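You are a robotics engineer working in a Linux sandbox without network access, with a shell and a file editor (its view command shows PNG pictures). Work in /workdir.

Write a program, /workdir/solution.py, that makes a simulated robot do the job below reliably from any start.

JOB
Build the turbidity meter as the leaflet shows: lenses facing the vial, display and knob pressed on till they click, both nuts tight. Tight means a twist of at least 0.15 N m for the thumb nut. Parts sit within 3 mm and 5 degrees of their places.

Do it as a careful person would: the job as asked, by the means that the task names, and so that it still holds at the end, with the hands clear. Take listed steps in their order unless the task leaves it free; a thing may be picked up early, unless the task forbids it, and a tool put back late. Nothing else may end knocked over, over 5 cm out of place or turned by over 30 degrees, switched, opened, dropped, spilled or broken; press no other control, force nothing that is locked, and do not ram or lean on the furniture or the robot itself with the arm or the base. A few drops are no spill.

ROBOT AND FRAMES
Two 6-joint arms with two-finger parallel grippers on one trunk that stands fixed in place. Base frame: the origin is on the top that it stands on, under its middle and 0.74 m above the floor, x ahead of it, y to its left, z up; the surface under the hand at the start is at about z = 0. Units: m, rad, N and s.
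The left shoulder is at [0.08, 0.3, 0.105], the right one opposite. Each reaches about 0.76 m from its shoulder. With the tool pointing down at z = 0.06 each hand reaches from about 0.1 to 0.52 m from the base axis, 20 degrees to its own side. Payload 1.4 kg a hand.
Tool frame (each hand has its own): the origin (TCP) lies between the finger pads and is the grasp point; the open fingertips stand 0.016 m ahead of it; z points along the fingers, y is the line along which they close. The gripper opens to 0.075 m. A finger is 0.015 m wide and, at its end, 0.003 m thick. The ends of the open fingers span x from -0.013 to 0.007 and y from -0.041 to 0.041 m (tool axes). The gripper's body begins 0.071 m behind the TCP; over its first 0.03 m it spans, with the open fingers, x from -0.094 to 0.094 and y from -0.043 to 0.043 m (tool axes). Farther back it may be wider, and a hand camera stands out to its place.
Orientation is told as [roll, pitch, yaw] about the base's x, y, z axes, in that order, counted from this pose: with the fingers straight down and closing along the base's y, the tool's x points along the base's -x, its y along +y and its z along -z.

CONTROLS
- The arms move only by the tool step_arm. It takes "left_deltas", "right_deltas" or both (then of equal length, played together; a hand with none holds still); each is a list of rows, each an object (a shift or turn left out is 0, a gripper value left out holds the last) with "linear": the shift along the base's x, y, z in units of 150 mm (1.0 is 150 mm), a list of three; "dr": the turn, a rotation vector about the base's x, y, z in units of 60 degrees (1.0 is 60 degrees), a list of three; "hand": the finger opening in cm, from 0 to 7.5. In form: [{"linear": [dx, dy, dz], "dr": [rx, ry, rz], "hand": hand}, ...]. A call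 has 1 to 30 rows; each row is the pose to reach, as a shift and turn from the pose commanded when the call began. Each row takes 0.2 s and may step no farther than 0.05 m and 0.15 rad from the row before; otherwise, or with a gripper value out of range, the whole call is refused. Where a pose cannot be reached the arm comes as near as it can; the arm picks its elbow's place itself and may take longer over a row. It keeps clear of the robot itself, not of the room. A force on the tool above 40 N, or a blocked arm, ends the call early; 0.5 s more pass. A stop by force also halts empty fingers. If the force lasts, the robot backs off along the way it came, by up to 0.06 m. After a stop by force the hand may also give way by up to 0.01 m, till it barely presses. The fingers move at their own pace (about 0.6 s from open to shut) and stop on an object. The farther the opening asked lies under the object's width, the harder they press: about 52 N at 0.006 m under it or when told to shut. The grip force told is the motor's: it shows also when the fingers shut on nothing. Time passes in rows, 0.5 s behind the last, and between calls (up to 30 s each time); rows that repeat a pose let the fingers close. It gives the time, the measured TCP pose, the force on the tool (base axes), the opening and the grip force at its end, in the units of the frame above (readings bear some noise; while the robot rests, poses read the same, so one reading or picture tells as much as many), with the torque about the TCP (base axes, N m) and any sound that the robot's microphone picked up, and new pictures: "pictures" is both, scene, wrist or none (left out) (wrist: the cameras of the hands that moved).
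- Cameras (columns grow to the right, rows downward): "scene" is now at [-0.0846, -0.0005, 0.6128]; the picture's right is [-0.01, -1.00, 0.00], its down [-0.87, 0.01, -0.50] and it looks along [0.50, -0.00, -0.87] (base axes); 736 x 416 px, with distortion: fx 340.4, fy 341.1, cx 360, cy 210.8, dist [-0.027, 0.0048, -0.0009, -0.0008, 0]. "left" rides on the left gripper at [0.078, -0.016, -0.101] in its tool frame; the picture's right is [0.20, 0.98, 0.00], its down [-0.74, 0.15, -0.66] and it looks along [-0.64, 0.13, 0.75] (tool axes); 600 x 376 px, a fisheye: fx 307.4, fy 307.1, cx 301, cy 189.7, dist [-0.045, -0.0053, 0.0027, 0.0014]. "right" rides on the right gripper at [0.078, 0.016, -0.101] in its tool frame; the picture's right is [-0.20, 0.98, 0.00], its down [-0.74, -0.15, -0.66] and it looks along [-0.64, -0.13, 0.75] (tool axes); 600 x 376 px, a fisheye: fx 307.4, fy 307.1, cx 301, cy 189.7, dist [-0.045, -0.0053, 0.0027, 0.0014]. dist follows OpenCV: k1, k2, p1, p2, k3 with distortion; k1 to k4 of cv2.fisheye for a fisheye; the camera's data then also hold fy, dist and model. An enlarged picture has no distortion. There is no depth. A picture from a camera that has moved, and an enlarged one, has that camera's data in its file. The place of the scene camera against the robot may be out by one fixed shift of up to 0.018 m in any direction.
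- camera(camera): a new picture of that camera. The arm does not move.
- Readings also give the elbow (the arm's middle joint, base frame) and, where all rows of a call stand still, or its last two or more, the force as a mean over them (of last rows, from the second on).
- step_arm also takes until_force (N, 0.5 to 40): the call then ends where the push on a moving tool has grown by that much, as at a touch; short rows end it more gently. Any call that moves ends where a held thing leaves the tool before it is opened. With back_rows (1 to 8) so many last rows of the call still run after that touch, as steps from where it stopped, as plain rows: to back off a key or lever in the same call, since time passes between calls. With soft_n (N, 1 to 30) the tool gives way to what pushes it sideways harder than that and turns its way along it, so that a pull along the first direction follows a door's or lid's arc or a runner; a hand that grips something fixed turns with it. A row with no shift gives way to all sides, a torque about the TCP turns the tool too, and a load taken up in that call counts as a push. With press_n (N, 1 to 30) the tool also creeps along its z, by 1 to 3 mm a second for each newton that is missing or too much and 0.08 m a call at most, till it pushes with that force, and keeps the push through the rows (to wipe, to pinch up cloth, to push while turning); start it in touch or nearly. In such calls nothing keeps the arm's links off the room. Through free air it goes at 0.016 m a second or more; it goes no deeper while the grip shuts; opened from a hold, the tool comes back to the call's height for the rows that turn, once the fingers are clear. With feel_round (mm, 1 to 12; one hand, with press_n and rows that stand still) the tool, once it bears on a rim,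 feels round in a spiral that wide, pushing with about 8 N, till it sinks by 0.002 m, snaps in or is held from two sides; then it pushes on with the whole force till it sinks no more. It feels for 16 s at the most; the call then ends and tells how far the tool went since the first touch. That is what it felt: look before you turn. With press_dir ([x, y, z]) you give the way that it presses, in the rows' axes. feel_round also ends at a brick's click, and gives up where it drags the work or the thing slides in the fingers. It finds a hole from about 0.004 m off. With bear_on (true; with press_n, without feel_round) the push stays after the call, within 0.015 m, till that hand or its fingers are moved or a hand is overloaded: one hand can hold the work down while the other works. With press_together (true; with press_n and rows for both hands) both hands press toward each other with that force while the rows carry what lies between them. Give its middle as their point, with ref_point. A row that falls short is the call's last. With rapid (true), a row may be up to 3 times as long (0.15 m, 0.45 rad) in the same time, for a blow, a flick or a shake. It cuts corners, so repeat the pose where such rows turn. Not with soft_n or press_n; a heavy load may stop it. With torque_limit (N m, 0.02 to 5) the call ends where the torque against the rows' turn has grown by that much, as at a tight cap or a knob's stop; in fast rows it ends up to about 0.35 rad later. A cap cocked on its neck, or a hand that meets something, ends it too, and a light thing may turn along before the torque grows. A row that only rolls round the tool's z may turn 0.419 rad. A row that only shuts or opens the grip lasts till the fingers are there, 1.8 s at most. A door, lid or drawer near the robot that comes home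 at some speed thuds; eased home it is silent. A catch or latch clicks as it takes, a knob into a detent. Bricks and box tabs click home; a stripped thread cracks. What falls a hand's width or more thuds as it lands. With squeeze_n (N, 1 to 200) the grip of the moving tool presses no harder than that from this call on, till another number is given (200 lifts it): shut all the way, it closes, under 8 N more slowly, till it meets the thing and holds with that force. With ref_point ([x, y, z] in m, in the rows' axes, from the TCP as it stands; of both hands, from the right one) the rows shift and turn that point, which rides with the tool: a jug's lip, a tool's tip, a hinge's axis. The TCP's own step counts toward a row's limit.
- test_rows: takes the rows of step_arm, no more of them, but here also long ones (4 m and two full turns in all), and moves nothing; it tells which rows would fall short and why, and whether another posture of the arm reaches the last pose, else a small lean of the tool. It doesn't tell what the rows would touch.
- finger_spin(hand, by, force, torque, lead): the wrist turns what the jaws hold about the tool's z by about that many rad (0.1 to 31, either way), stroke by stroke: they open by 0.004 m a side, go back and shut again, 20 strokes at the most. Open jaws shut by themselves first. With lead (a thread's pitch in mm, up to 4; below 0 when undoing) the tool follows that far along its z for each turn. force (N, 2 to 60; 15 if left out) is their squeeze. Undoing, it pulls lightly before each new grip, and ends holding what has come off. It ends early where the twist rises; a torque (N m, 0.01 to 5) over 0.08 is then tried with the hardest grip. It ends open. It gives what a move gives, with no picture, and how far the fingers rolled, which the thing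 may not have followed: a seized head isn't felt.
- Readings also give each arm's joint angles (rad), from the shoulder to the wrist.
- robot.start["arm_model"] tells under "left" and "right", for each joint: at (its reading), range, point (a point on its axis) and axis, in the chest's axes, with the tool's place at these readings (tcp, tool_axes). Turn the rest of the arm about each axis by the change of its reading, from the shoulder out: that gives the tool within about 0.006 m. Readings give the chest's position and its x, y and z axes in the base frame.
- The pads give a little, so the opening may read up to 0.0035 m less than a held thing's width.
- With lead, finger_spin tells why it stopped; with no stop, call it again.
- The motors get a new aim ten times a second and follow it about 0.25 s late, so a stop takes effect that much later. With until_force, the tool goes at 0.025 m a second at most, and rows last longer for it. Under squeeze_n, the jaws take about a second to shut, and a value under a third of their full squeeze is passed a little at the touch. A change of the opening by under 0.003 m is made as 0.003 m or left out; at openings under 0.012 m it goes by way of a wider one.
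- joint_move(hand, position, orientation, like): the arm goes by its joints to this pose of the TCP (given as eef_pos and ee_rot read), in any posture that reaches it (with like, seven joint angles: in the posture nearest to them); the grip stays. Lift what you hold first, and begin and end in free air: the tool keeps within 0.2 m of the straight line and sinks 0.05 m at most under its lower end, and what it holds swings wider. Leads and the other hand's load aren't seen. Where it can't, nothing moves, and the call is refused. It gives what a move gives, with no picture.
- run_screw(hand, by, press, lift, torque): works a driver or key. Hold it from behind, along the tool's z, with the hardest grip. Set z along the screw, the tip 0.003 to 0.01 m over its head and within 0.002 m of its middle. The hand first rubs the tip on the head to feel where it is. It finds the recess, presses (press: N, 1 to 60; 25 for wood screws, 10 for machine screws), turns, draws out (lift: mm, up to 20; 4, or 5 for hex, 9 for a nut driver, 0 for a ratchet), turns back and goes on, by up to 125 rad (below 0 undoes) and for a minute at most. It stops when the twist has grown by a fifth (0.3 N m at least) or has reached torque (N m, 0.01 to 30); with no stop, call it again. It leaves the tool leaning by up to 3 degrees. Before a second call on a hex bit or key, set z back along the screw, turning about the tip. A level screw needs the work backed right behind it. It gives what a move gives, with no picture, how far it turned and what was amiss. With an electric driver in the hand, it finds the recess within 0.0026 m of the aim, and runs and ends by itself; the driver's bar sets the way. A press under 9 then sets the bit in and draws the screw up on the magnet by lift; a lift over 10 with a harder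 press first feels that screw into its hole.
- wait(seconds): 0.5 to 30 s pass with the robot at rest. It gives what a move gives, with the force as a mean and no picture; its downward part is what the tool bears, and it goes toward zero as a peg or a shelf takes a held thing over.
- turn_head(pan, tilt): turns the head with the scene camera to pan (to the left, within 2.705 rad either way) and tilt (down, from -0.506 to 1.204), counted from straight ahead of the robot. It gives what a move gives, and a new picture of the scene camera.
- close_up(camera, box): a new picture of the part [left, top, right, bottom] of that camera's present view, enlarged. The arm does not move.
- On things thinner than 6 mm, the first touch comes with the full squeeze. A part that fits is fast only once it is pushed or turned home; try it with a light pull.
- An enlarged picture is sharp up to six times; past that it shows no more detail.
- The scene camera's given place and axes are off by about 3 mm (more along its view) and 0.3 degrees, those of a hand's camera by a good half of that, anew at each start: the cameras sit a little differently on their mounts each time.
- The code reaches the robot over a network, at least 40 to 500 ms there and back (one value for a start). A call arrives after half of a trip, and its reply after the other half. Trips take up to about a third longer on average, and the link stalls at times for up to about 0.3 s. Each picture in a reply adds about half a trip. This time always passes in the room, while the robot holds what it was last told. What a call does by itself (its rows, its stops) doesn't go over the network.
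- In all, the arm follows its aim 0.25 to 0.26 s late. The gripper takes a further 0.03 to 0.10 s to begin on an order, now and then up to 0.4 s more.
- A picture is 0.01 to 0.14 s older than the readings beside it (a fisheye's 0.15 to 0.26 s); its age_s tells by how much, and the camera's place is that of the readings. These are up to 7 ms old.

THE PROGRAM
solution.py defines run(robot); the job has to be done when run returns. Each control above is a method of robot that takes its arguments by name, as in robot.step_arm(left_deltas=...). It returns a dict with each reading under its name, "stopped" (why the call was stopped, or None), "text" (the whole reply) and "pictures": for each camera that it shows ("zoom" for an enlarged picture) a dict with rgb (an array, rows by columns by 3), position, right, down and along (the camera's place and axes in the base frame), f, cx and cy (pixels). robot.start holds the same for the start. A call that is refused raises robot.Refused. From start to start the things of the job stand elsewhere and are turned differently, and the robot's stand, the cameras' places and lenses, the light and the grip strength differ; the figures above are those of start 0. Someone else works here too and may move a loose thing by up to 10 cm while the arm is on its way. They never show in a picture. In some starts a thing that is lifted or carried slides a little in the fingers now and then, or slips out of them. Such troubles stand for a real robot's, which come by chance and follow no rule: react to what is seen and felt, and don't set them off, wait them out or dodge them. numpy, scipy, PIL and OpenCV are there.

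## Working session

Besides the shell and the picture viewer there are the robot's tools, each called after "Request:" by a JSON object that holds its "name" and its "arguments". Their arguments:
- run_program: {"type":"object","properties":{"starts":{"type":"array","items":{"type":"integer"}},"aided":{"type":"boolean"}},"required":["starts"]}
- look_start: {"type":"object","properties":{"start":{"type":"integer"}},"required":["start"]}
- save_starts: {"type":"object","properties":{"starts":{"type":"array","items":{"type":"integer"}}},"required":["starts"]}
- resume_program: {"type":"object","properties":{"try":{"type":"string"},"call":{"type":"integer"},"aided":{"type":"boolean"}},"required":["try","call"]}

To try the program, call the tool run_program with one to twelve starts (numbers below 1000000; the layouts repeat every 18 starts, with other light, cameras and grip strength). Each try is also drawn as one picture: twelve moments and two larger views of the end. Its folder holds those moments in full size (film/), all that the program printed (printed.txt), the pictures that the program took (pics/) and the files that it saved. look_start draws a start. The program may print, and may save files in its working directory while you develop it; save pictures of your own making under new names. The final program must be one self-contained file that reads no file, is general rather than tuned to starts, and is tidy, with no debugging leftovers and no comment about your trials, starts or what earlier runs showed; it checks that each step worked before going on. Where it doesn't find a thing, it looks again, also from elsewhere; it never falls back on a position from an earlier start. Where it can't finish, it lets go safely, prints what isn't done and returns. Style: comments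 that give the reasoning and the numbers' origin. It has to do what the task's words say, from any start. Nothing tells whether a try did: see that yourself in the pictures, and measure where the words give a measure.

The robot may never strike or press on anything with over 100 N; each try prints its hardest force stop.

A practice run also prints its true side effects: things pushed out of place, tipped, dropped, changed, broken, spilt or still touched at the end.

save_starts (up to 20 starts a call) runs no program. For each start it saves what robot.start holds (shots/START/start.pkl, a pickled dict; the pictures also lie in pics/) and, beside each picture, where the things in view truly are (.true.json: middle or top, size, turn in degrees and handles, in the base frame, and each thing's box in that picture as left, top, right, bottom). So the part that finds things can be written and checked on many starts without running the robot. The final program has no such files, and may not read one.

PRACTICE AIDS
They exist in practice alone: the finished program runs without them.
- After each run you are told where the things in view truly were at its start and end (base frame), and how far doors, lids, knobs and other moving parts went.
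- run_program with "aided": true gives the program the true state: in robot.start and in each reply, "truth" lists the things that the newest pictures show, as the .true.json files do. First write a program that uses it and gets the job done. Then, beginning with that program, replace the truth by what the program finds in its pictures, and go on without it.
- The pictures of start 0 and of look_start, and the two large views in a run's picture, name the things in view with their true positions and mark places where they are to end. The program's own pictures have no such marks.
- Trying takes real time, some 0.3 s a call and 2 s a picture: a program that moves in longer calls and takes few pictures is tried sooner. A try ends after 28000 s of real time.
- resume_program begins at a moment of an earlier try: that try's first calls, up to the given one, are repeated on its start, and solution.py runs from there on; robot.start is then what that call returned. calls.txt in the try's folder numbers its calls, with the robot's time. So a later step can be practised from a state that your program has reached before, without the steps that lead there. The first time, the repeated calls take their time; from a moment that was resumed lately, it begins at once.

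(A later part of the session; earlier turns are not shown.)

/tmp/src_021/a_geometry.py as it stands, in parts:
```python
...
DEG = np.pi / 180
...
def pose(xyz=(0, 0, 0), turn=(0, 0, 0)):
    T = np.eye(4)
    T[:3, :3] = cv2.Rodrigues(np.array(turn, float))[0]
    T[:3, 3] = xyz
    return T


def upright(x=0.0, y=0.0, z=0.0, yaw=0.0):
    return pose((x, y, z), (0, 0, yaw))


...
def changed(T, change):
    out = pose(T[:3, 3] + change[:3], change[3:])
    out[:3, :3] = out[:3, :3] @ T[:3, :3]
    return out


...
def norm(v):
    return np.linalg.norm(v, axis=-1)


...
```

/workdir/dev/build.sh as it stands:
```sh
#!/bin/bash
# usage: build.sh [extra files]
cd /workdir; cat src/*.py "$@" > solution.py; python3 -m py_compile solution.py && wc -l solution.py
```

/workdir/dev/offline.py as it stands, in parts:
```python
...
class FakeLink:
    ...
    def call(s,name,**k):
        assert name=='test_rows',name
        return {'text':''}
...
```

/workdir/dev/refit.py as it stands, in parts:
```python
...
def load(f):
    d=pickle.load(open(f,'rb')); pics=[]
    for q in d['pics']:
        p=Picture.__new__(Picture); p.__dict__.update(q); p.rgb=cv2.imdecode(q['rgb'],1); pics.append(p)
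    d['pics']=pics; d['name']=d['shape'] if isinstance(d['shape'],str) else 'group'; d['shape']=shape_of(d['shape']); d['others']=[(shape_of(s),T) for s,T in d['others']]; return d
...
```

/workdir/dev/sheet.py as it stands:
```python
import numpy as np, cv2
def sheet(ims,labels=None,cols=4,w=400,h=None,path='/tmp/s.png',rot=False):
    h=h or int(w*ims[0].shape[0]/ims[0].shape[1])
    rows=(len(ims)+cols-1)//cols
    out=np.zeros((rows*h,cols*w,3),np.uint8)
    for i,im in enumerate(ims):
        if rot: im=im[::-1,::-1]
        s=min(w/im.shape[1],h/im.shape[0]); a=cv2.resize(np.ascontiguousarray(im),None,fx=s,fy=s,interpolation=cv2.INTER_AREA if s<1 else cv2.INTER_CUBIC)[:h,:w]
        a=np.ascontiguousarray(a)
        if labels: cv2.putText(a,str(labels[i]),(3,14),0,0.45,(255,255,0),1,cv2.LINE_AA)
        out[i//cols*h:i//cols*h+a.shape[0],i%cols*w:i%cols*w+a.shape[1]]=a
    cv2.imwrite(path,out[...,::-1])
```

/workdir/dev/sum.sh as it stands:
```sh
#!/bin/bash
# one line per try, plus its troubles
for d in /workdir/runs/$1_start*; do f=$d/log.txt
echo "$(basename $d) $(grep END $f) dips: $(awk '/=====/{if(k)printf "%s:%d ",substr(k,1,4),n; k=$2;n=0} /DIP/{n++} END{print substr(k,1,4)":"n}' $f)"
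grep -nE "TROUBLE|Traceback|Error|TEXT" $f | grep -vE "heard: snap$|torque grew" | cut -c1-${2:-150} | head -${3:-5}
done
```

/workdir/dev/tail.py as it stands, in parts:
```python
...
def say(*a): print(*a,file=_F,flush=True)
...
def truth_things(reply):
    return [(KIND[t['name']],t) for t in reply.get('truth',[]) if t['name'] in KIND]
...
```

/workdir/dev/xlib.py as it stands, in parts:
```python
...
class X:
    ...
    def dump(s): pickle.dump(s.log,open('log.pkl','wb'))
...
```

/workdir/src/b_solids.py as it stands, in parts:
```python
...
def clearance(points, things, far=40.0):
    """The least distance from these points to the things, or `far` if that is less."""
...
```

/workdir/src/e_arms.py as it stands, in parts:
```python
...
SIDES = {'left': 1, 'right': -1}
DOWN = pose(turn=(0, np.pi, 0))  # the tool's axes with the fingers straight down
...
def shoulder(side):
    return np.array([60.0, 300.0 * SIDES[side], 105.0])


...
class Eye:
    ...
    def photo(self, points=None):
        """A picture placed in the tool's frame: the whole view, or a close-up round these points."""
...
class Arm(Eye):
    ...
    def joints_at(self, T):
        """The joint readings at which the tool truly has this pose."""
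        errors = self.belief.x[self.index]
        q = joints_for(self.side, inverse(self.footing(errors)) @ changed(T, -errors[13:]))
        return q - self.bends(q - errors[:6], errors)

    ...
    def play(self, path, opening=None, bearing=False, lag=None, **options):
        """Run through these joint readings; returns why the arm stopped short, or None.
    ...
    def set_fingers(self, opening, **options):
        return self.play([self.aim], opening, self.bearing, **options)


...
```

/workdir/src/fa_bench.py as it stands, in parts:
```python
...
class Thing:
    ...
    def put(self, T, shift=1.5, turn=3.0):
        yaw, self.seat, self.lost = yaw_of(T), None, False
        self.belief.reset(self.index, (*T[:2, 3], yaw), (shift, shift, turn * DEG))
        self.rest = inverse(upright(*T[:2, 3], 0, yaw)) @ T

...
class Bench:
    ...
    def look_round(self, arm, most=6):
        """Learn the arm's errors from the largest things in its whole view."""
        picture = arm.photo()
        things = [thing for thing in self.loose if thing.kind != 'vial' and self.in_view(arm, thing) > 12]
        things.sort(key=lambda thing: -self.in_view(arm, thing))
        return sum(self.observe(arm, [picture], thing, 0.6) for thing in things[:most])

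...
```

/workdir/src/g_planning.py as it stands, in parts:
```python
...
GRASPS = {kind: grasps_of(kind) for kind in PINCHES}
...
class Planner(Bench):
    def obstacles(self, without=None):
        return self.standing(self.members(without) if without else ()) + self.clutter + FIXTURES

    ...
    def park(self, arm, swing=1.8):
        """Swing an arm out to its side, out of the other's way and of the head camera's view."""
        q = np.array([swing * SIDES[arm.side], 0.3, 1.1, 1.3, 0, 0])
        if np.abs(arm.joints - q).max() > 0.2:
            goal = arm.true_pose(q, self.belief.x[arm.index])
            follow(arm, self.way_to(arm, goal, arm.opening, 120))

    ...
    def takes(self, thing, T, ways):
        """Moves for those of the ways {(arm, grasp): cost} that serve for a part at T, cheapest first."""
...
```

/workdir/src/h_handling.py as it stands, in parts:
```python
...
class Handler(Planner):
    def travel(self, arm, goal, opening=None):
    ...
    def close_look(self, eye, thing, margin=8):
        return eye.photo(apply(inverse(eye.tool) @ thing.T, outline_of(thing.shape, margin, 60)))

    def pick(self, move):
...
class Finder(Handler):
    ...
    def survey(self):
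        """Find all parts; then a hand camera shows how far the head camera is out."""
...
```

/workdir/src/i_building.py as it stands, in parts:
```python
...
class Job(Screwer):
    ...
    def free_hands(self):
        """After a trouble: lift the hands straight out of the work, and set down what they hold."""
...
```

```bash
cd /workdir; dev/sum.sh 027 130 4; grep -h "TRUTH display" runs/02[13]*/log.txt | awk '{print $(NF-4)}' | sort | uniq -c; grep -h "SEATED display" runs/027*/log.txt | cut -c1-90; grep -h WRENCH runs/027*/log.txt | cut -c1-110 | head -30
```

```text
027_start19 END () cpu 113 dips: bloc:2 lamp:2 beam:2 scat:2 batt:3 boar:2 disp:2 cove:3 nut:6 nut:0 nut:2 vial:3 knob:3 hood:1
596:TROUBLE the nut is not where it was
027_start20 END () cpu 90 dips: bloc:2 lamp:2 beam:3 scat:2 batt:2 boar:2 disp:2 cove:3 nut:2 nut:3 vial:3 knob:2 hood:1
027_start22 END () cpu 155 dips: bloc:2 lamp:2 beam:2 scat:0 scat:2 batt:2 boar:4 disp:0 disp:2 cove:3 nut:0 nut:0 nut:2 nut:2 vial:3 knob:2 hood:1
584:TROUBLE the nut is not where it was
027_start23 END () cpu 102 dips: bloc:2 lamp:2 beam:2 scat:0 scat:2 batt:6 boar:0 boar:2 disp:2 cove:3 nut:2 nut:2 vial:3 knob:2 hood:1
343:      TEXT stopped in row 12 (right hand): the held thing left the tool; the commanded pose is now the measured one
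345:TROUBLE the right arm was stopped on its way: stopped in row 12 (right hand): the held thing left the tool; the commanded pose
027_start26 END () cpu 87 dips: bloc:2 lamp:3 beam:2 scat:2 batt:2 boar:2 disp:2 cove:1 nut:2 nut:2 vial:4 knob:2 hood:1
027_start28 END () cpu 135 dips: bloc:2 lamp:2 beam:2 scat:2 batt:2 boar:2 disp:2 cove:3 nut:2 nut:2 vial:3 knob:0 knob:2 hood:1
027_start29 END () cpu 99 dips: bloc:2 lamp:2 beam:2 scat:2 batt:3 boar:3 disp:0 disp:2 cove:1 nut:2 nut:2 vial:3 knob:3 hood:1
027_start30 END () cpu 105 dips: bloc:3 lamp:2 beam:2 scat:2 batt:2 boar:2 disp:0 disp:2 cove:0 cove:1 nut:5 nut:2 vial:3 knob:3 hood:1
430:TROUBLE the cover is not where it was
027_start31 END () cpu 109 dips: bloc:0 bloc:2 lamp:0 lamp:2 beam:2 scat:2 batt:2 boar:2 disp:2 cove:3 nut:2 nut:3 vial:3 knob:0 knob:2 hood:1
924:TROUBLE the knob is not where it was
027_start33 END () cpu 126 dips: bloc:2 lamp:2 beam:2 scat:2 batt:2 boar:3 disp:2 cove:2 nut:2 nut:2 vial:3 knob:2 hood:0 hood:1
997:TROUBLE the hood is not where it was
027_start34 END () cpu 116 dips: bloc:4 lamp:4 beam:2 scat:2 batt:2 boar:3 disp:6 cove:3 nut:2 nut:0 nut:2 vial:3 knob:2 hood:1
027_start35 END () cpu 168 dips: bloc:0 bloc:3 lamp:4 beam:2 scat:3 batt:2 boar:2 disp:2 cove:0 cove:0 cove:0 cove:3 nut:2 nut:2 vial:3 knob:4 hood:1
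480:      TEXT stopped in row 5 (right hand): the held thing left the tool; the commanded pose is now the measured one
482:TROUBLE the right arm was stopped on its way: stopped in row 5 (right hand): the held thing left the tool; the commanded pose 
      2 0.0
      1 21.0
      1 28.0
     24 33.0
   SEATED display [ 0.52 -0.09  1.68  0.2  -0.03  0.48] 0.91
   SEATED display [-0.81 -0.1   0.27  0.48 -0.06 -0.05] 0.93
   SEATED display [-0.45  0.27  0.89 -0.57  0.43 -0.29] 0.87
   SEATED display [-0.54  0.05  0.99  0.01  0.96  0.24] 0.93
   SEATED display [ 0.59 -0.2   1.27 -0.28 -0.68  0.12] 0.91
   SEATED display [ 0.79 -0.03  1.16 -0.08 -0.94  0.08] 0.93
   SEATED display [-0.2   0.06  0.85 -0.01  0.46 -0.17] 0.93
   SEATED display [ 0.5  -0.36  0.96 -0.11 -0.56  0.43] 0.93
   SEATED display [ 0.73 -0.55  1.54  0.28 -1.31  0.65] 0.89
   SEATED display [-0.66  0.43  1.19 -0.33  0.31  0.14] 0.89
   SEATED display [-0.54  0.53  0.95  0.59  0.38  0.06] 0.93
   SEATED display [ 0.72 -0.23  1.76 -0.4  -0.14  0.35] 0.88
  WRENCH 12 [-0.18, 0.14, -0.07] [0.7, 0.5, 0.3] stopped in row 14 (left hand): the torque grew by the amount 
  WRENCH 11 [0.04, 0.06, -0.06] [1.7, -1.8, 1.2] stopped in row 13 (left hand): the torque grew by the amount 
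  WRENCH 8 [-0.06, 0.12, -0.04] [0.3, 0.3, 0.3] stopped in row 10 (left hand): the torque grew by the amount a
  WRENCH 11 [0.01, 0.04, -0.06] [-0.8, 1.1, 0.7] stopped in row 14 (left hand): the torque grew by the amount 
  WRENCH 7 [-0.04, 0.04, -0.02] [0.3, 0.0, -0.8] stopped in row 9 (left hand): the torque grew by the amount a
  WRENCH 7 [-0.08, 0.02, -0.1] [0.1, 0.6, 0.5] stopped in row 10 (left hand): the torque grew by the amount as
  WRENCH 10 [-0.01, 0.17, 0.03] [1.0, -0.9, -0.9] stopped in row 13 (right hand): the torque grew by the amoun
  WRENCH 11 [0.05, -0.21, -0.02] [-0.7, -0.8, -1.5] stopped in row 14 (left hand): the torque grew by the amou
  WRENCH 9 [0.02, 0.06, 0.01] [0.3, 0.7, -0.3] stopped in row 12 (right hand): the torque grew by the amount a
  WRENCH 8 [-0.14, -0.21, -0.06] [-0.9, 1.2, 0.0] stopped in row 11 (right hand): the torque grew by the amoun
  WRENCH 6 [-0.11, 0.05, -0.02] [0.5, 1.3, 0.0] stopped in row 9 (right hand): the torque grew by the amount a
  WRENCH 10 [0.06, 0.02, -0.08] [-2.0, -0.8, -0.5] stopped in row 13 (right hand): the torque grew by the amou
  WRENCH 12 [0.22, -0.26, 0.03] [-0.6, -0.9, -0.6] stopped in row 14 (left hand): the torque grew by the amoun
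  WRENCH 11 [0.2, -0.08, -0.04] [0.5, -1.7, -0.6] stopped in row 13 (left hand): the torque grew by the amount
  WRENCH 5 [0.12, -0.01, -0.04] [1.2, -0.8, -0.3] stopped in row 8 (left hand): the torque grew by the amount 
  WRENCH 9 [-0.14, 0.06, -0.03] [0.9, 1.2, -0.1] stopped in row 12 (left hand): the torque grew by the amount 
  WRENCH 11 [-0.12, -0.03, -0.01] [-0.3, 0.1, 0.1] stopped in row 13 (left hand): the torque grew by the amoun
  WRENCH 10 [-0.1, 0.1, -0.03] [0.9, -1.4, -0.5] stopped in row 13 (left hand): the torque grew by the amount 
  WRENCH 9 [0.01, -0.1, 0.02] [-0.1, 0.0, 0.7] stopped in row 12 (right hand): the torque grew by the amount a
  WRENCH 9 [0.17, 0.0, -0.02] [-0.3, -0.8, -0.3] stopped in row 10 (right hand): the torque grew by the amount
  WRENCH 8 [0.08, 0.16, -0.02] [0.3, -0.1, -0.4] stopped in row 10 (left hand): the torque grew by the amount 
  WRENCH 11 [0.09, 0.0, -0.02] [0.7, -0.2, 0.2] stopped in row 13 (left hand): the torque grew by the amount a
  WRENCH 12 [-0.08, -0.05, -0.08] [0.6, 1.1, -0.9] stopped in row 15 (right hand): the torque grew by the amou
  WRENCH 8 [-0.06, -0.02, -0.06] [-0.2, -0.6, 0.0] stopped in row 11 (left hand): the torque grew by the amoun
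```

View /workdir/runs/027_start28/film.png

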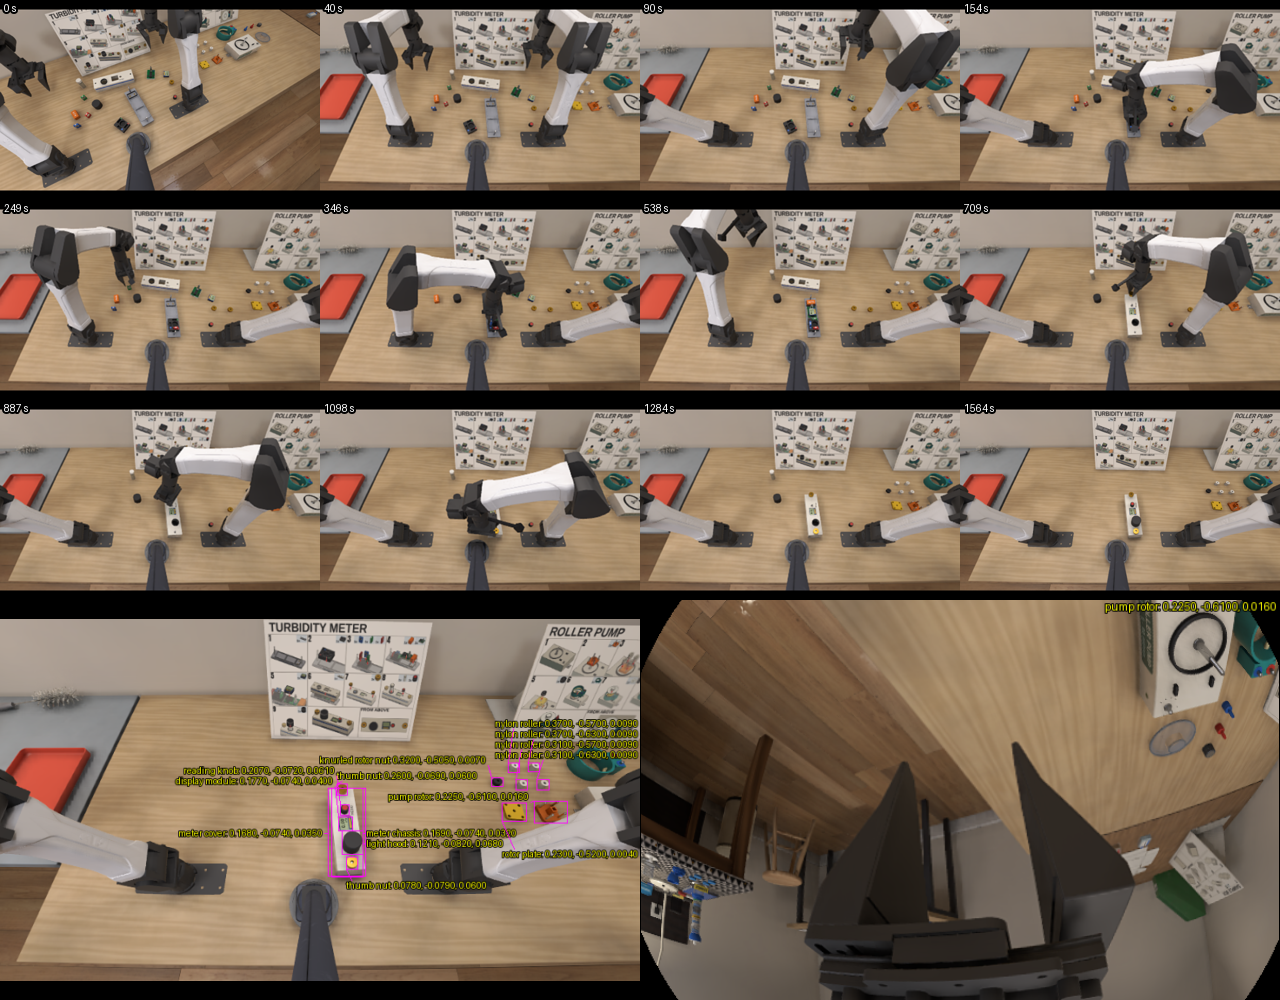

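```bash
cd /workdir; cat > dev/e9.py <<'E'
def plain(p): return {**p.__dict__,'pyramid':{}}
def run(robot):
    b=Job(robot); b.survey(); start=int(os.getcwd().split('start')[-1]); rng=np.random.default_rng(start)
    spin=start%2
    data=[]
    for thing in b.things[1:]:
        if thing.kind=='cover': continue
        try:
            ways={(arm,g):g.cost for arm in b.arms for g in GRASPS[thing.kind]}
            move=next(b.takes(thing,thing.T,ways)); b.pick(move); arm=move.arm
            things=b.obstacles(thing)
            places=[np.array([x,y,0.]) for x in range(170,400,20) for y in range(-330,331,20) if y*SIDES[arm.side]>-60]
            pts=np.array([[0,0,5.]])
            place=max(places,key=lambda p:clearance(p+pts,things,200)+rng.uniform(0,10))
            head=np.arctan2(*(place-shoulder(arm.side))[1::-1])
            pitch=-rng.choice([70,90,110,120])*DEG if spin else 0
            T=upright(*place[:2],110 if spin else 90,head+(rng.choice([-1,1])*1.3 if spin else rng.uniform(-1,1)))@pose(turn=(0,max(pitch,-1.45),0))@DOWN
            b.travel(arm,T)
            if spin: arm.set_fingers(min(75,arm.opening+15))
            else: arm.play([arm.joints_at(changed(T,np.r_[0,k*15,0,0,0,0])) for k in (1,2,3)],min(75,arm.opening+10),lag=0)
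            arm.held=None; b.link.call('wait',seconds=2)
            b.park(arm)
            tr=[t for k,t in truth_things(b.link.call('camera',camera='scene')) if k==thing.kind]
            if thing.kind=='nut':
                other=[t for t in b.things if t.kind=='nut' and t is not thing][0]
                tr.sort(key=lambda t:-norm(1000*np.array(t['centre'][:2])-other.T[:2,3]))
            if not tr: say('DROPPED',thing.kind,'unseen'); thing.lost=True; continue
            t=tr[0]; c=1000*np.array(t['centre']); say('DROPPED',thing.kind,'moved',round(norm(c[:2]-place[:2])),t)
            thing.put(upright(c[0],c[1],0,t['yaw']*DEG))
            views=[(b.head.tool,plain(b.head.photo()),plain(b.close_look(b.head,thing,25)))]
            arm=min(b.arms,key=lambda a:abs(norm(c-shoulder(a.side))-280)); head=np.arctan2(*(c-shoulder(arm.side))[1::-1])
            for yaw in (-1.2,1.2):
                b.travel(arm,upright(c[0],c[1],80,head+yaw)@DOWN,75); thing.lost=True; b.look_round(arm); thing.lost=False
                views.append((arm.tool,plain(arm.photo()),plain(b.close_look(arm,thing,14))))
            data.append((thing.kind,t,views)); pickle.dump(data,open('drops.pkl','wb'))
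        except Exception:
            say(traceback.format_exc())
            try: b.free_hands()
            except Exception: pass
E
dev/build.sh dev/tail.py dev/ck.py dev/e9.py
```

```text
2200 solution.py
```

Request:
{"name": "run_program", "arguments": {"starts": [2,8,5,13], "aided": true}}

```text
start 2: the program ran to its end; ended at 910 s after 381 calls; force stops 0; side effects: none; picture: runs/028_start2/film.png
truly, at the start (base frame, m): meter chassis middle [0.252, -0.018, 0.032], turned 22.0 degrees; optics block middle [0.173, 0.249, 0.01], turned 110.0 degrees; lamp card middle [0.36, 0.083, 0.017], turned -115.0 degrees; beam sensor card middle [0.333, 0.127, 0.017], turned -113.0 degrees; scatter sensor card middle [0.354, 0.217, 0.017], turned -108.0 degrees; main board middle [0.245, -0.477, 0.025], turned -4.0 degrees; battery pack middle [0.362, -0.189, 0.011], turned 2.0 degrees; meter cover middle [0.44, -0.002, 0.023], turned -97.0 degrees; measuring vial middle [0.178, 0.116, 0.031], turned -26.0 degrees; light hood middle [0.452, 0.206, 0.017], turned -105.0 degrees; display module middle [0.44, -0.267, 0.007], turned 66.0 degrees; thumb nut middle [0.227, -0.149, 0.009], turned 134.0 degrees; thumb nut middle [0.46, -0.21, 0.009], turned -141.0 degrees; reading knob middle [0.271, -0.184, 0.009], turned 101.0 degrees; knurled rotor nut middle [0.37, -0.555, 0.007], turned 90.0 degrees; rotor plate middle [0.28, -0.57, 0.004], turned -95.0 degrees
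truly, at the end (base frame, m): meter chassis middle [0.252, -0.018, 0.032], turned 22.0 degrees; optics block middle [0.231, 0.331, 0.01], turned -152.0 degrees; lamp card middle [0.385, 0.344, 0.004], turned -174.0 degrees; beam sensor card middle [0.241, 0.179, 0.004], turned 140.0 degrees; scatter sensor card middle [0.349, 0.252, 0.017], turned -93.0 degrees; main board middle [0.17, -0.227, 0.025], turned 133.0 degrees; battery pack middle [0.253, -0.33, 0.011], turned -32.0 degrees; meter cover middle [0.44, -0.002, 0.023], turned -97.0 degrees; measuring vial middle [0.169, 0.093, 0.031], turned -97.0 degrees; light hood middle [0.331, 0.152, 0.017], turned 168.0 degrees; display module middle [0.392, -0.301, 0.007], turned -53.0 degrees; thumb nut middle [0.423, -0.197, 0.009], turned 48.0 degrees; thumb nut middle [0.311, -0.109, 0.009], turned 28.0 degrees; reading knob middle [0.331, -0.208, 0.009], turned 138.0 degrees; meter leaflet middle [0.611, -0.029, 0.133], turned -91.0 degrees; pump rotor middle [0.275, -0.66, 0.016], turned -84.0 degrees

start 8: the program ran to its end; ended at 774 s after 374 calls; force stops 0; side effects: none; picture: runs/028_start8/film.png
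truly, at the start (base frame, m): meter chassis middle [0.201, -0.05, 0.032], turned 162.0 degrees; optics block middle [0.267, 0.132, 0.01], turned 166.0 degrees; lamp card middle [0.475, 0.135, 0.017], turned -76.0 degrees; beam sensor card middle [0.377, 0.275, 0.017], turned -88.0 degrees; scatter sensor card middle [0.23, 0.192, 0.017], turned -56.0 degrees; main board middle [0.368, -0.294, 0.025], turned 154.0 degrees; battery pack middle [0.36, 0.147, 0.011], turned -64.0 degrees; meter cover middle [0.388, 0.006, 0.023], turned -100.0 degrees; measuring vial middle [0.292, 0.301, 0.031], turned -11.0 degrees; light hood middle [0.259, 0.378, 0.017], turned 137.0 degrees; display module middle [0.169, 0.076, 0.007], turned -9.0 degrees; thumb nut middle [0.283, 0.061, 0.009], turned 139.0 degrees; thumb nut middle [0.433, -0.147, 0.009], turned 131.0 degrees; reading knob middle [0.303, -0.171, 0.009], turned 5.0 degrees; knurled rotor nut middle [0.37, -0.455, 0.007], turned 90.0 degrees; rotor plate middle [0.28, -0.47, 0.004], turned -95.0 degrees
truly, at the end (base frame, m): meter chassis middle [0.201, -0.05, 0.032], turned 162.0 degrees; optics block middle [0.216, 0.136, 0.01], turned 166.0 degrees; lamp card middle [0.193, 0.306, 0.017], turned -4.0 degrees; beam sensor card middle [0.395, 0.353, 0.004], turned -109.0 degrees; scatter sensor card middle [0.211, 0.191, 0.017], turned -110.0 degrees; main board middle [0.392, -0.327, 0.025], turned 138.0 degrees; battery pack middle [0.366, 0.213, 0.011], turned -71.0 degrees; meter cover middle [0.388, 0.006, 0.023], turned -100.0 degrees; measuring vial middle [0.294, 0.293, 0.031], turned -5.0 degrees; light hood middle [0.291, 0.151, 0.017], turned 59.0 degrees; display module middle [0.167, 0.089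, 0.015], turned -10.0 degrees; thumb nut middle [0.271, 0.072, 0.009], turned 46.0 degrees; thumb nut middle [0.25, -0.281, 0.012], turned 96.0 degrees; reading knob middle [0.172, -0.19, 0.009], turned 3.0 degrees; meter leaflet middle [0.619, 0.05, 0.133], turned -90.0 degrees; pump rotor middle [0.275, -0.56, 0.016], turned -84.0 degrees

start 5: the program ran to its end; ended at 174 s after 101 calls; force stops 0; side effects: none; picture: runs/028_start5/film.png
truly, at the start (base frame, m): meter chassis middle [0.192, 0.017, 0.032], turned -169.0 degrees; optics block middle [0.188, 0.254, 0.01], turned 16.0 degrees; lamp card middle [0.378, 0.191, 0.017], turned -66.0 degrees; beam sensor card middle [0.44, 0.209, 0.017], turned -94.0 degrees; scatter sensor card middle [0.49, 0.191, 0.017], turned -70.0 degrees; main board middle [0.374, -0.236, 0.025], turned 177.0 degrees; battery pack middle [0.28, -0.338, 0.011], turned 142.0 degrees; meter cover middle [0.405, 0.05, 0.023], turned -90.0 degrees; measuring vial middle [0.144, 0.128, 0.031], turned -16.0 degrees; light hood middle [0.31, 0.247, 0.017], turned 106.0 degrees; display module middle [0.306, 0.154, 0.007], turned 15.0 degrees; thumb nut middle [0.342, -0.041, 0.009], turned 52.0 degrees; thumb nut middle [0.392, -0.141, 0.009], turned 19.0 degrees; reading knob middle [0.481, -0.037, 0.009], turned 174.0 degrees; knurled rotor nut middle [0.37, -0.455, 0.007], turned 90.0 degrees; rotor plate middle [0.28, -0.47, 0.004], turned -95.0 degrees
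truly, at the end (base frame, m): meter chassis middle [0.192, 0.017, 0.032], turned -169.0 degrees; optics block middle [0.257, 0.401, 0.01], turned -137.0 degrees; lamp card middle [0.378, 0.191, 0.017], turned -66.0 degrees; beam sensor card middle [0.44, 0.209, 0.017], turned -94.0 degrees; scatter sensor card middle [0.49, 0.191, 0.017], turned -70.0 degrees; main board middle [0.374, -0.236, 0.025], turned 177.0 degrees; battery pack middle [0.28, -0.338, 0.011], turned 142.0 degrees; meter cover middle [0.405, 0.05, 0.023], turned -90.0 degrees; measuring vial middle [0.144, 0.128, 0.031], turned -16.0 degrees; light hood middle [0.31, 0.247, 0.017], turned 106.0 degrees; display module middle [0.299, 0.146, 0.007], turned 4.0 degrees; thumb nut middle [0.342, -0.041, 0.009], turned 52.0 degrees; thumb nut middle [0.392, -0.141, 0.009], turned 19.0 degrees; reading knob middle [0.481, -0.037, 0.009], turned 174.0 degrees; pump rotor middle [0.275, -0.56, 0.016], turned -84.0 degrees; rotor plate middle [0.28, -0.47, 0.004], turned -95.0 degrees

start 13: the program ran to its end; ended at 202 s after 122 calls; force stops 0; side effects: none; picture: runs/028_start13/film.png
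truly, at the start (base frame, m): meter chassis middle [0.275, 0.079, 0.032], turned -8.0 degrees; optics block middle [0.245, 0.362, 0.01], turned -139.0 degrees; lamp card middle [0.365, 0.173, 0.017], turned -65.0 degrees; beam sensor card middle [0.424, 0.266, 0.017], turned -115.0 degrees; scatter sensor card middle [0.31, 0.237, 0.017], turned -71.0 degrees; main board middle [0.388, -0.295, 0.025], turned 56.0 degrees; battery pack middle [0.182, -0.102, 0.011], turned 168.0 degrees; meter cover middle [0.451, 0.029, 0.023], turned 80.0 degrees; measuring vial middle [0.325, 0.162, 0.031], turned -75.0 degrees; light hood middle [0.445, 0.176, 0.017], turned -103.0 degrees; display module middle [0.187, -0.251, 0.007], turned -76.0 degrees; thumb nut middle [0.403, -0.141, 0.009], turned 18.0 degrees; thumb nut middle [0.353, -0.099, 0.009], turned -74.0 degrees; reading knob middle [0.47, -0.239, 0.009], turned -147.0 degrees; knurled rotor nut middle [0.37, -0.455, 0.007], turned 90.0 degrees; rotor plate middle [0.28, -0.47, 0.004], turned -95.0 degrees
truly, at the end (base frame, m): meter chassis middle [0.275, 0.079, 0.032], turned -8.0 degrees; optics block middle [0.183, 0.422, 0.01], turned -169.0 degrees; lamp card middle [0.365, 0.173, 0.017], turned -65.0 degrees; beam sensor card middle [0.424, 0.266, 0.017], turned -115.0 degrees; scatter sensor card middle [0.31, 0.237, 0.017], turned -71.0 degrees; main board middle [0.388, -0.295, 0.025], turned 56.0 degrees; battery pack middle [0.182, -0.102, 0.011], turned 168.0 degrees; meter cover middle [0.451, 0.029, 0.023], turned 80.0 degrees; measuring vial middle [0.325, 0.162, 0.031], turned -75.0 degrees; light hood middle [0.445, 0.176, 0.017], turned -103.0 degrees; display module middle [0.187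, -0.251, 0.007], turned -76.0 degrees; thumb nut middle [0.403, -0.141, 0.009], turned 18.0 degrees; thumb nut middle [0.353, -0.099, 0.009], turned -74.0 degrees; reading knob middle [0.47, -0.239, 0.009], turned -147.0 degrees; pump rotor middle [0.275, -0.56, 0.016], turned -84.0 degrees; rotor plate middle [0.28, -0.47, 0.004], turned -95.0 degrees
```

```bash
cd /workdir; grep -h DROPPED runs/028_start*/log.txt | sed "s/'name.*'centre'//; s/'foot_top.*//" | cut -c1-130; grep -hE "Error|Trouble" runs/028_start{5,13}/log.txt | cut -c1-200 | sort | uniq -c; grep -A8 -m1 "Traceback" runs/028_start5/log.txt | cut -c1-160;  grep -B6 -m1 "Traceback" runs/028_start5/log.txt | cut -c1-260
```

```text
DROPPED block moved 1 {: [0.231, 0.331, 0.01], 'size': [0.058, 0.046, 0.019], 'yaw': -152.0, 'tilt': 0, 
DROPPED lamp moved 15 {: [0.385, 0.344, 0.004], 'size': [0.02, 0.008, 0.033], 'yaw': -174.0, 'tilt': 90, 
DROPPED beam moved 32 {: [0.241, 0.179, 0.004], 'size': [0.02, 0.008, 0.033], 'yaw': 140.0, 'tilt': 90, 
DROPPED scatter moved 2 {: [0.349, 0.252, 0.017], 'size': [0.02, 0.008, 0.033], 'yaw': -93.0, 'tilt': 0, 
DROPPED battery moved 3 {: [0.253, -0.33, 0.011], 'size': [0.024, 0.042, 0.022], 'yaw': -32.0, 'tilt': 0, 
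DROPPED board moved 3 {: [0.17, -0.227, 0.025], 'size': [0.06, 0.044, 0.049], 'yaw': 133.0, 'tilt': 0, 
DROPPED display moved 29 {: [0.392, -0.301, 0.007], 'size': [0.034, 0.03, 0.014], 'yaw': -53.0, 'tilt': 0, 
DROPPED nut moved 53 {: [0.423, -0.197, 0.009], 'size': [0.024, 0.024, 0.018], 'yaw': 48.0, 'tilt': 180, 
DROPPED nut moved 1 {: [0.311, -0.109, 0.009], 'size': [0.024, 0.024, 0.018], 'yaw': 28.0, 'tilt': 0, 
DROPPED vial moved 3 {: [0.169, 0.093, 0.031], 'size': [0.025, 0.025, 0.062], 'yaw': -97.0, 'tilt': 0, 
DROPPED knob moved 2 {: [0.331, -0.208, 0.009], 'size': [0.019, 0.019, 0.017], 'yaw': 138.0, 'tilt': 0, 
DROPPED hood moved 2 {: [0.331, 0.152, 0.017], 'size': [0.04, 0.04, 0.034], 'yaw': 168.0, 'tilt': 0, 
DROPPED lamp moved 5 {: [0.193, 0.306, 0.017], 'size': [0.02, 0.008, 0.033], 'yaw': -4.0, 'tilt': 0, 
DROPPED beam moved 24 {: [0.395, 0.353, 0.004], 'size': [0.02, 0.008, 0.033], 'yaw': -109.0, 'tilt': 90, 
DROPPED scatter moved 1 {: [0.211, 0.191, 0.017], 'size': [0.02, 0.008, 0.033], 'yaw': -110.0, 'tilt': 0, 
DROPPED battery moved 5 {: [0.366, 0.213, 0.011], 'size': [0.024, 0.042, 0.022], 'yaw': -71.0, 'tilt': 0, 
DROPPED board moved 4 {: [0.392, -0.327, 0.025], 'size': [0.06, 0.044, 0.049], 'yaw': 138.0, 'tilt': 0, 
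DROPPED display moved 3 {: [0.167, 0.089, 0.015], 'size': [0.034, 0.03, 0.014], 'yaw': -10.0, 'tilt': 90, 
DROPPED nut moved 2 {: [0.271, 0.072, 0.009], 'size': [0.024, 0.024, 0.018], 'yaw': 46.0, 'tilt': 0, 
DROPPED nut moved 22 {: [0.25, -0.281, 0.012], 'size': [0.024, 0.024, 0.018], 'yaw': 96.0, 'tilt': 90, 
DROPPED vial moved 5 {: [0.294, 0.293, 0.031], 'size': [0.025, 0.025, 0.062], 'yaw': -5.0, 'tilt': 0, 
DROPPED knob moved 2 {: [0.172, -0.19, 0.009], 'size': [0.019, 0.019, 0.017], 'yaw': 3.0, 'tilt': 0, 
DROPPED hood moved 1 {: [0.291, 0.151, 0.017], 'size': [0.04, 0.04, 0.034], 'yaw': 59.0, 'tilt': 0, 
     24     raise Trouble(f'the {arm.side} arm was stopped on its way: {stopped}')
     23 <run_path>.Trouble: the left arm was stopped on its way: out of reach
      1 <run_path>.Trouble: the left arm was stopped on its way: stopped in row 5 (left hand): the arm was blocked (forearm on something outside); the commanded pose is now the measured one
Traceback (most recent call last):
  File "solution.py", line 2179, in run
    b.travel(arm,T)
    ~~~~~~~~^^^^^^^
  File "solution.py", line 1508, in travel
    follow(arm, path, opening)
    ~~~~~~^^^^^^^^^^^^^^^^^^^^
  File "solution.py", line 1485, in follow
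    raise Trouble(f'the {arm.side} arm was stopped on its way: {stopped}')
#44 t=112 step l n=30 [222.5 306.8 165.1] F [-0.6  1.5  0.1] Tz 0.05 w 45.4 57.8  
#45 t=117 step l n=30 [214.1 335.9  75.2] F [0.1 0.3 0. ] Tz 0.0 w 45.4 57.1  
      TEXT left hand out of reach, approached as far as the arm can: row 26 (row 26: the arm would meet the robot's body; short by 0.013 m and 0.052 rad) | the left forearm leant on something, up to 22 N
      KEYS {'left hand out of reach, approached as far as the arm can': "row 26 (row 26: the arm would meet the robot's body; short by 0.013 m and 0.052 rad)", 'the left forearm leant on something, up to 22 N': ''}
Traceback (most recent call last):
```

```bash
cd /workdir; grep -E "^#|TEXT" runs/028_start5/log.txt | sed -n '/^#45/,$p' | head -14 | cut -c1-260; grep -E "^#|TEXT" runs/028_start13/log.txt | grep -B2 -A6 -m1 TEXT | cut -c1-260
cat > dev/t2.py <<'E'
from dv import *
ims=[];lab=[]
for r in sys.argv[1:]:
    for kind,t,views in pickle.load(open(f'/workdir/runs/{r}/drops.pkl','rb')):
        if t['tilt']>5:
            for k,(tool,whole,zoom) in enumerate(views):
                im=zoom['rgb']; ims.append(im if k==0 else im[::-1,::-1]); lab.append(f"{kind} {t['tilt']}")
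sheet(ims,lab,cols=6,w=260,h=200)
E
cd dev; python3 t2.py 028_start2 028_start8
```

```text
#45 t=117 step l n=30 [214.1 335.9  75.2] F [0.1 0.3 0. ] Tz 0.0 w 45.4 57.1  
      TEXT left hand out of reach, approached as far as the arm can: row 26 (row 26: the arm would meet the robot's body; short by 0.013 m and 0.052 rad) | the left forearm leant on something, up to 22 N
#46 t=120 step l n=29 [209.4 337.4  94.4] F [0.1 0.  0.1] Tz -0.02 w 45.4 58.3  stopped in row 6 (left hand): the arm was blocked (forearm on something outside); the commanded pose is now the measured one
      TEXT the left forearm leant on something, up to 45 N | hardest press of base, trunk or arm so far: 44 N | stops so far: 1 | stopped in row 6 (left hand): the arm was blocked (forearm on something outside); the commanded pose is now the measured one
#50 t=124 step l n=30 [203.9 338.  101.5] F [-0.3 -0.8  1.8] Tz 0.05 w 45.4 58.6  stopped in row 5 (left hand): the arm was blocked (forearm on something outside); the commanded pose is now the measured one
      TEXT left hand out of reach, approached as far as the arm can: row 5 (row 5: the arm would meet the robot's body; short by 0.002 m and 0.157 rad) | the left forearm leant on something, up to 45 N | hardest press of base, trunk or arm so far: 45 N | stops
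#51 t=126 step l n=30 [202.6 338.3 101.5] F [-2.5  1.3  2.6] Tz 0.05 w 45.4 58.1  
      TEXT left hand out of reach, approached as far as the arm can: row 2 (row 2: the arm would meet the robot's body; short by 0.006 m and 0.175 rad) | the left forearm leant on something, up to 21 N | hardest press of base, trunk or arm so far: 45 N | stops
#55 t=128 step l n=30 [202.5 338.3 101.4] F [-1.8  2.2  3.5] Tz 0.03 w 45.4 58.3  
      TEXT left hand out of reach, approached as far as the arm can: row 1 (row 1: the arm would meet the robot's body; short by 0.006 m and 0.122 rad) | the left forearm leant on something, up to 22 N | hardest press of base, trunk or arm so far: 45 N | stops
#56 t=129 step l n=30 [202.5 338.3 101.4] F [-2.4  1.3  2.3] Tz -0.01 w 45.4 57.4  
      TEXT left hand out of reach, approached as far as the arm can: row 1 (row 1: the arm would meet the robot's body; short by 0.005 m and 0.14 rad) | the left forearm leant on something, up to 22 N | hardest press of base, trunk or arm so far: 45 N | stops 
#60 t=131 step l n=30 [202.5 338.3 101.4] F [-1.7  0.1  2.4] Tz 0.01 w 45.4 57.9  
      TEXT left hand out of reach, approached as far as the arm can: row 1 (row 1: the arm would meet the robot's body; short by 0.006 m and 0.122 rad) | the left forearm leant on something, up to 23 N | hardest press of base, trunk or arm so far: 45 N | stops
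#57 t=140 step l n=2 [241.7 362.5  31.1] F [-0.9 -0.4 -0.9] Tz 0.04 w 45.3 55.2  
#62 t=157 step l n=30 [191.9 362.5 166.5] F [ 0.1 -0.1  0.2] Tz -0.01 w 45.3 55.2  
      TEXT left hand out of reach, approached as far as the arm can: row 23 (row 23: the arm would meet the robot's body; short by 0.003 m and 0.087 rad)
#66 t=160 step l n=30 [191.9 362.5 166.4] F [ 0.4  0.7 -0.3] Tz 0.0 w 45.3 54.3  
      TEXT left hand out of reach, approached as far as the arm can: row 1 (row 1: the arm would meet the robot's body; short by 0.011 m and 0.14 rad)
#70 t=163 step l n=30 [191.9 362.5 166.4] F [-0.1  0.4 -0.7] Tz 0.02 w 45.3 54.8  
      TEXT left hand out of reach, approached as far as the arm can: row 1 (row 1: the arm would meet the robot's body; short by 0.011 m and 0.14 rad)
#74 t=166 step l n=30 [191.9 362.6 166.4] F [0.3 0.9 0.2] Tz 0.01 w 45.3 55.1  
      TEXT left hand out of reach, approached as far as the arm can: row 1 (row 1: the arm would meet the robot's body; short by 0.011 m and 0.14 rad)
```

View /tmp/s.png

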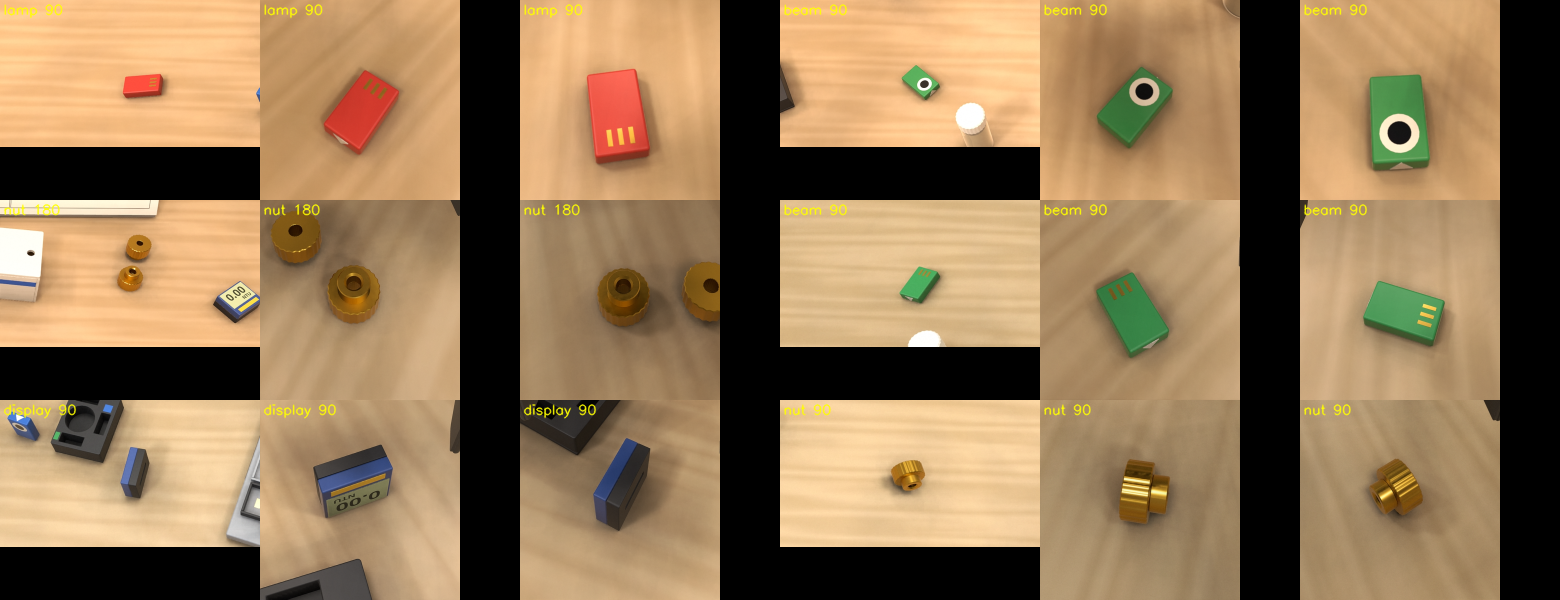

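```bash
cd /workdir; sed -n '/^def run(robot)/,$p' runs/024_start10/solution.py | tail -42 | cut -c1-190; grep -vE "^#|fit|TEXT|KEYS|TEST" runs/024_start10/log.txt | head -20 | cut -c1-200
```

```text
    b.chassis=b.things[0]; b.done=[b.things[i] for i in d['done']]
    for t in b.things: t.chassis=b.chassis
    _N[0]=d['n']; return b,d['step']
LAST=13
def run(robot):
    if robot.start['t']>1: job,first=restore(robot,Job)
    else: job=Job(robot); first=0
    try:
        if not first: job.survey()
        say('FOUND',[(t.kind,'LOST' if t.lost else np.r_[t.T[:2,3],yaw_of(t.T)/DEG].round(1).tolist()) for t in job.things]); say('HEAD',dv(job.belief.x[job.head.index]))
        for step in range(first,LAST):
            checkpoint(job,step); job.take_step(STEPS[step]); tell_truth(job,[STEPS[step]])
    except Exception:
        say(traceback.format_exc()); print('Stopped:',traceback.format_exc().splitlines()[-1])
    job.withdraw(); tell_truth(job)
    left=STEPS[len(job.done)-1:]; print(f'Not built in: {", ".join(left)}.' if left else 'The meter is built.'); say('END',left,'cpu',round(_time.process_time()))
def run(robot):
    job,first=restore(robot,Job)
    arm=job.arms[0]; job.give_way(arm); shots=[]
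    def snap(name):
        pic=job.head.photo(apply(inverse(job.head.tool)@arm.tool,np.vstack([BODY_POINTS[BODY_POINTS[:,2]>-170],hand_points(40)])))
        pickle.dump(dict(pic={**pic.__dict__,'pyramid':{}},tool=inverse(job.head.tool)@arm.tool,opening=arm.opening),open(f'hand_{name}.pkl','wb'))
    # side and front views, held high under the head camera
    for name,turn in (('side',pose(turn=(-1.1,0,0))),('side2',pose(turn=(1.1,0,0))),('front',pose(turn=(0,-1.0,0))),('yaw',upright(yaw=-1.57)@pose(turn=(1.1,0,0)))):
        T=pose((290,200,200))@turn@DOWN
        say(name,arm.slack(T).min())
        try:
            follow(arm,route(arm,T,job.obstacles(),40,200),40); snap(name)
        except Trouble as t: say(t)
    for yaw,pitches in ((90,(30,38,44,50,56)),(90,(-30,-38,-44,-50,-56))):
        for p in pitches:
            T=upright(340,300,0,yaw*DEG)@pose(turn=(0,p*DEG,0))@DOWN@inverse(TIP)
            say('PITCH',p,'slack',arm.slack(raised(T,20)).min().round(2))
            if arm.slack(raised(T,20)).min()<0: continue
            follow(arm,route(arm,raised(T,55),[],40,0),40); job.look_round(arm)
            arm.lag=np.zeros(6)
            for h in range(44,-14,-4):
                arm.go(raised(T,h),bearing=True)
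                if arm.reading('wrist_force')[2]>6: break
            tip=(arm.tool@TIP); say('  CONTACT tip z',tip[2,3].round(1),'true pitch',np.degrees(np.arccos(-tip[2,2])).round(1),'x axis z',tip[2,0].round(2),arm.reading('wrist_force'),arm.rea
            if abs(p)==44: snap(f'p{p}')
            arm.go(raised(T,55))
side -0.07130420935185167
the left arm was stopped on its way: out of reach
side2 -0.732617963049411
the left arm was stopped on its way: out of reach
front 0.010969897313057864
the left arm was stopped on its way: out of reach
yaw 0.07144746960383319
the left arm was stopped on its way: out of reach
PITCH 30 slack 0.49
  CONTACT tip z 4.0 true pitch 29.6 x axis z 0.49 [-1.4, 2.3, 6.5] [0.11, 0.2, -0.1]
PITCH 38 slack 0.43
  CONTACT tip z 5.4 true pitch 38.0 x axis z 0.62 [-0.7, 3.4, 6.9] [0.06, 0.18, -0.13]
PITCH 44 slack 0.38
  CONTACT tip z 15.1 true pitch 43.2 x axis z 0.68 [1.1, 0.3, 7.6] [0.77, 0.22, -0.1]
PITCH 50 slack 0.32
  CONTACT tip z 26.6 true pitch 48.8 x axis z 0.75 [0.3, -0.4, 7.0] [0.72, 0.2, -0.09]
PITCH 56 slack 0.25
  CONTACT tip z 39.2 true pitch 55.2 x axis z 0.82 [-0.6, 1.1, 6.6] [0.63, 0.16, -0.1]
PITCH -30 slack 0.16
  CONTACT tip z 2.6 true pitch 30.2 x axis z -0.5 [-0.1, -0.9, 8.2] [-0.01, 0.22, 0.03]
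```

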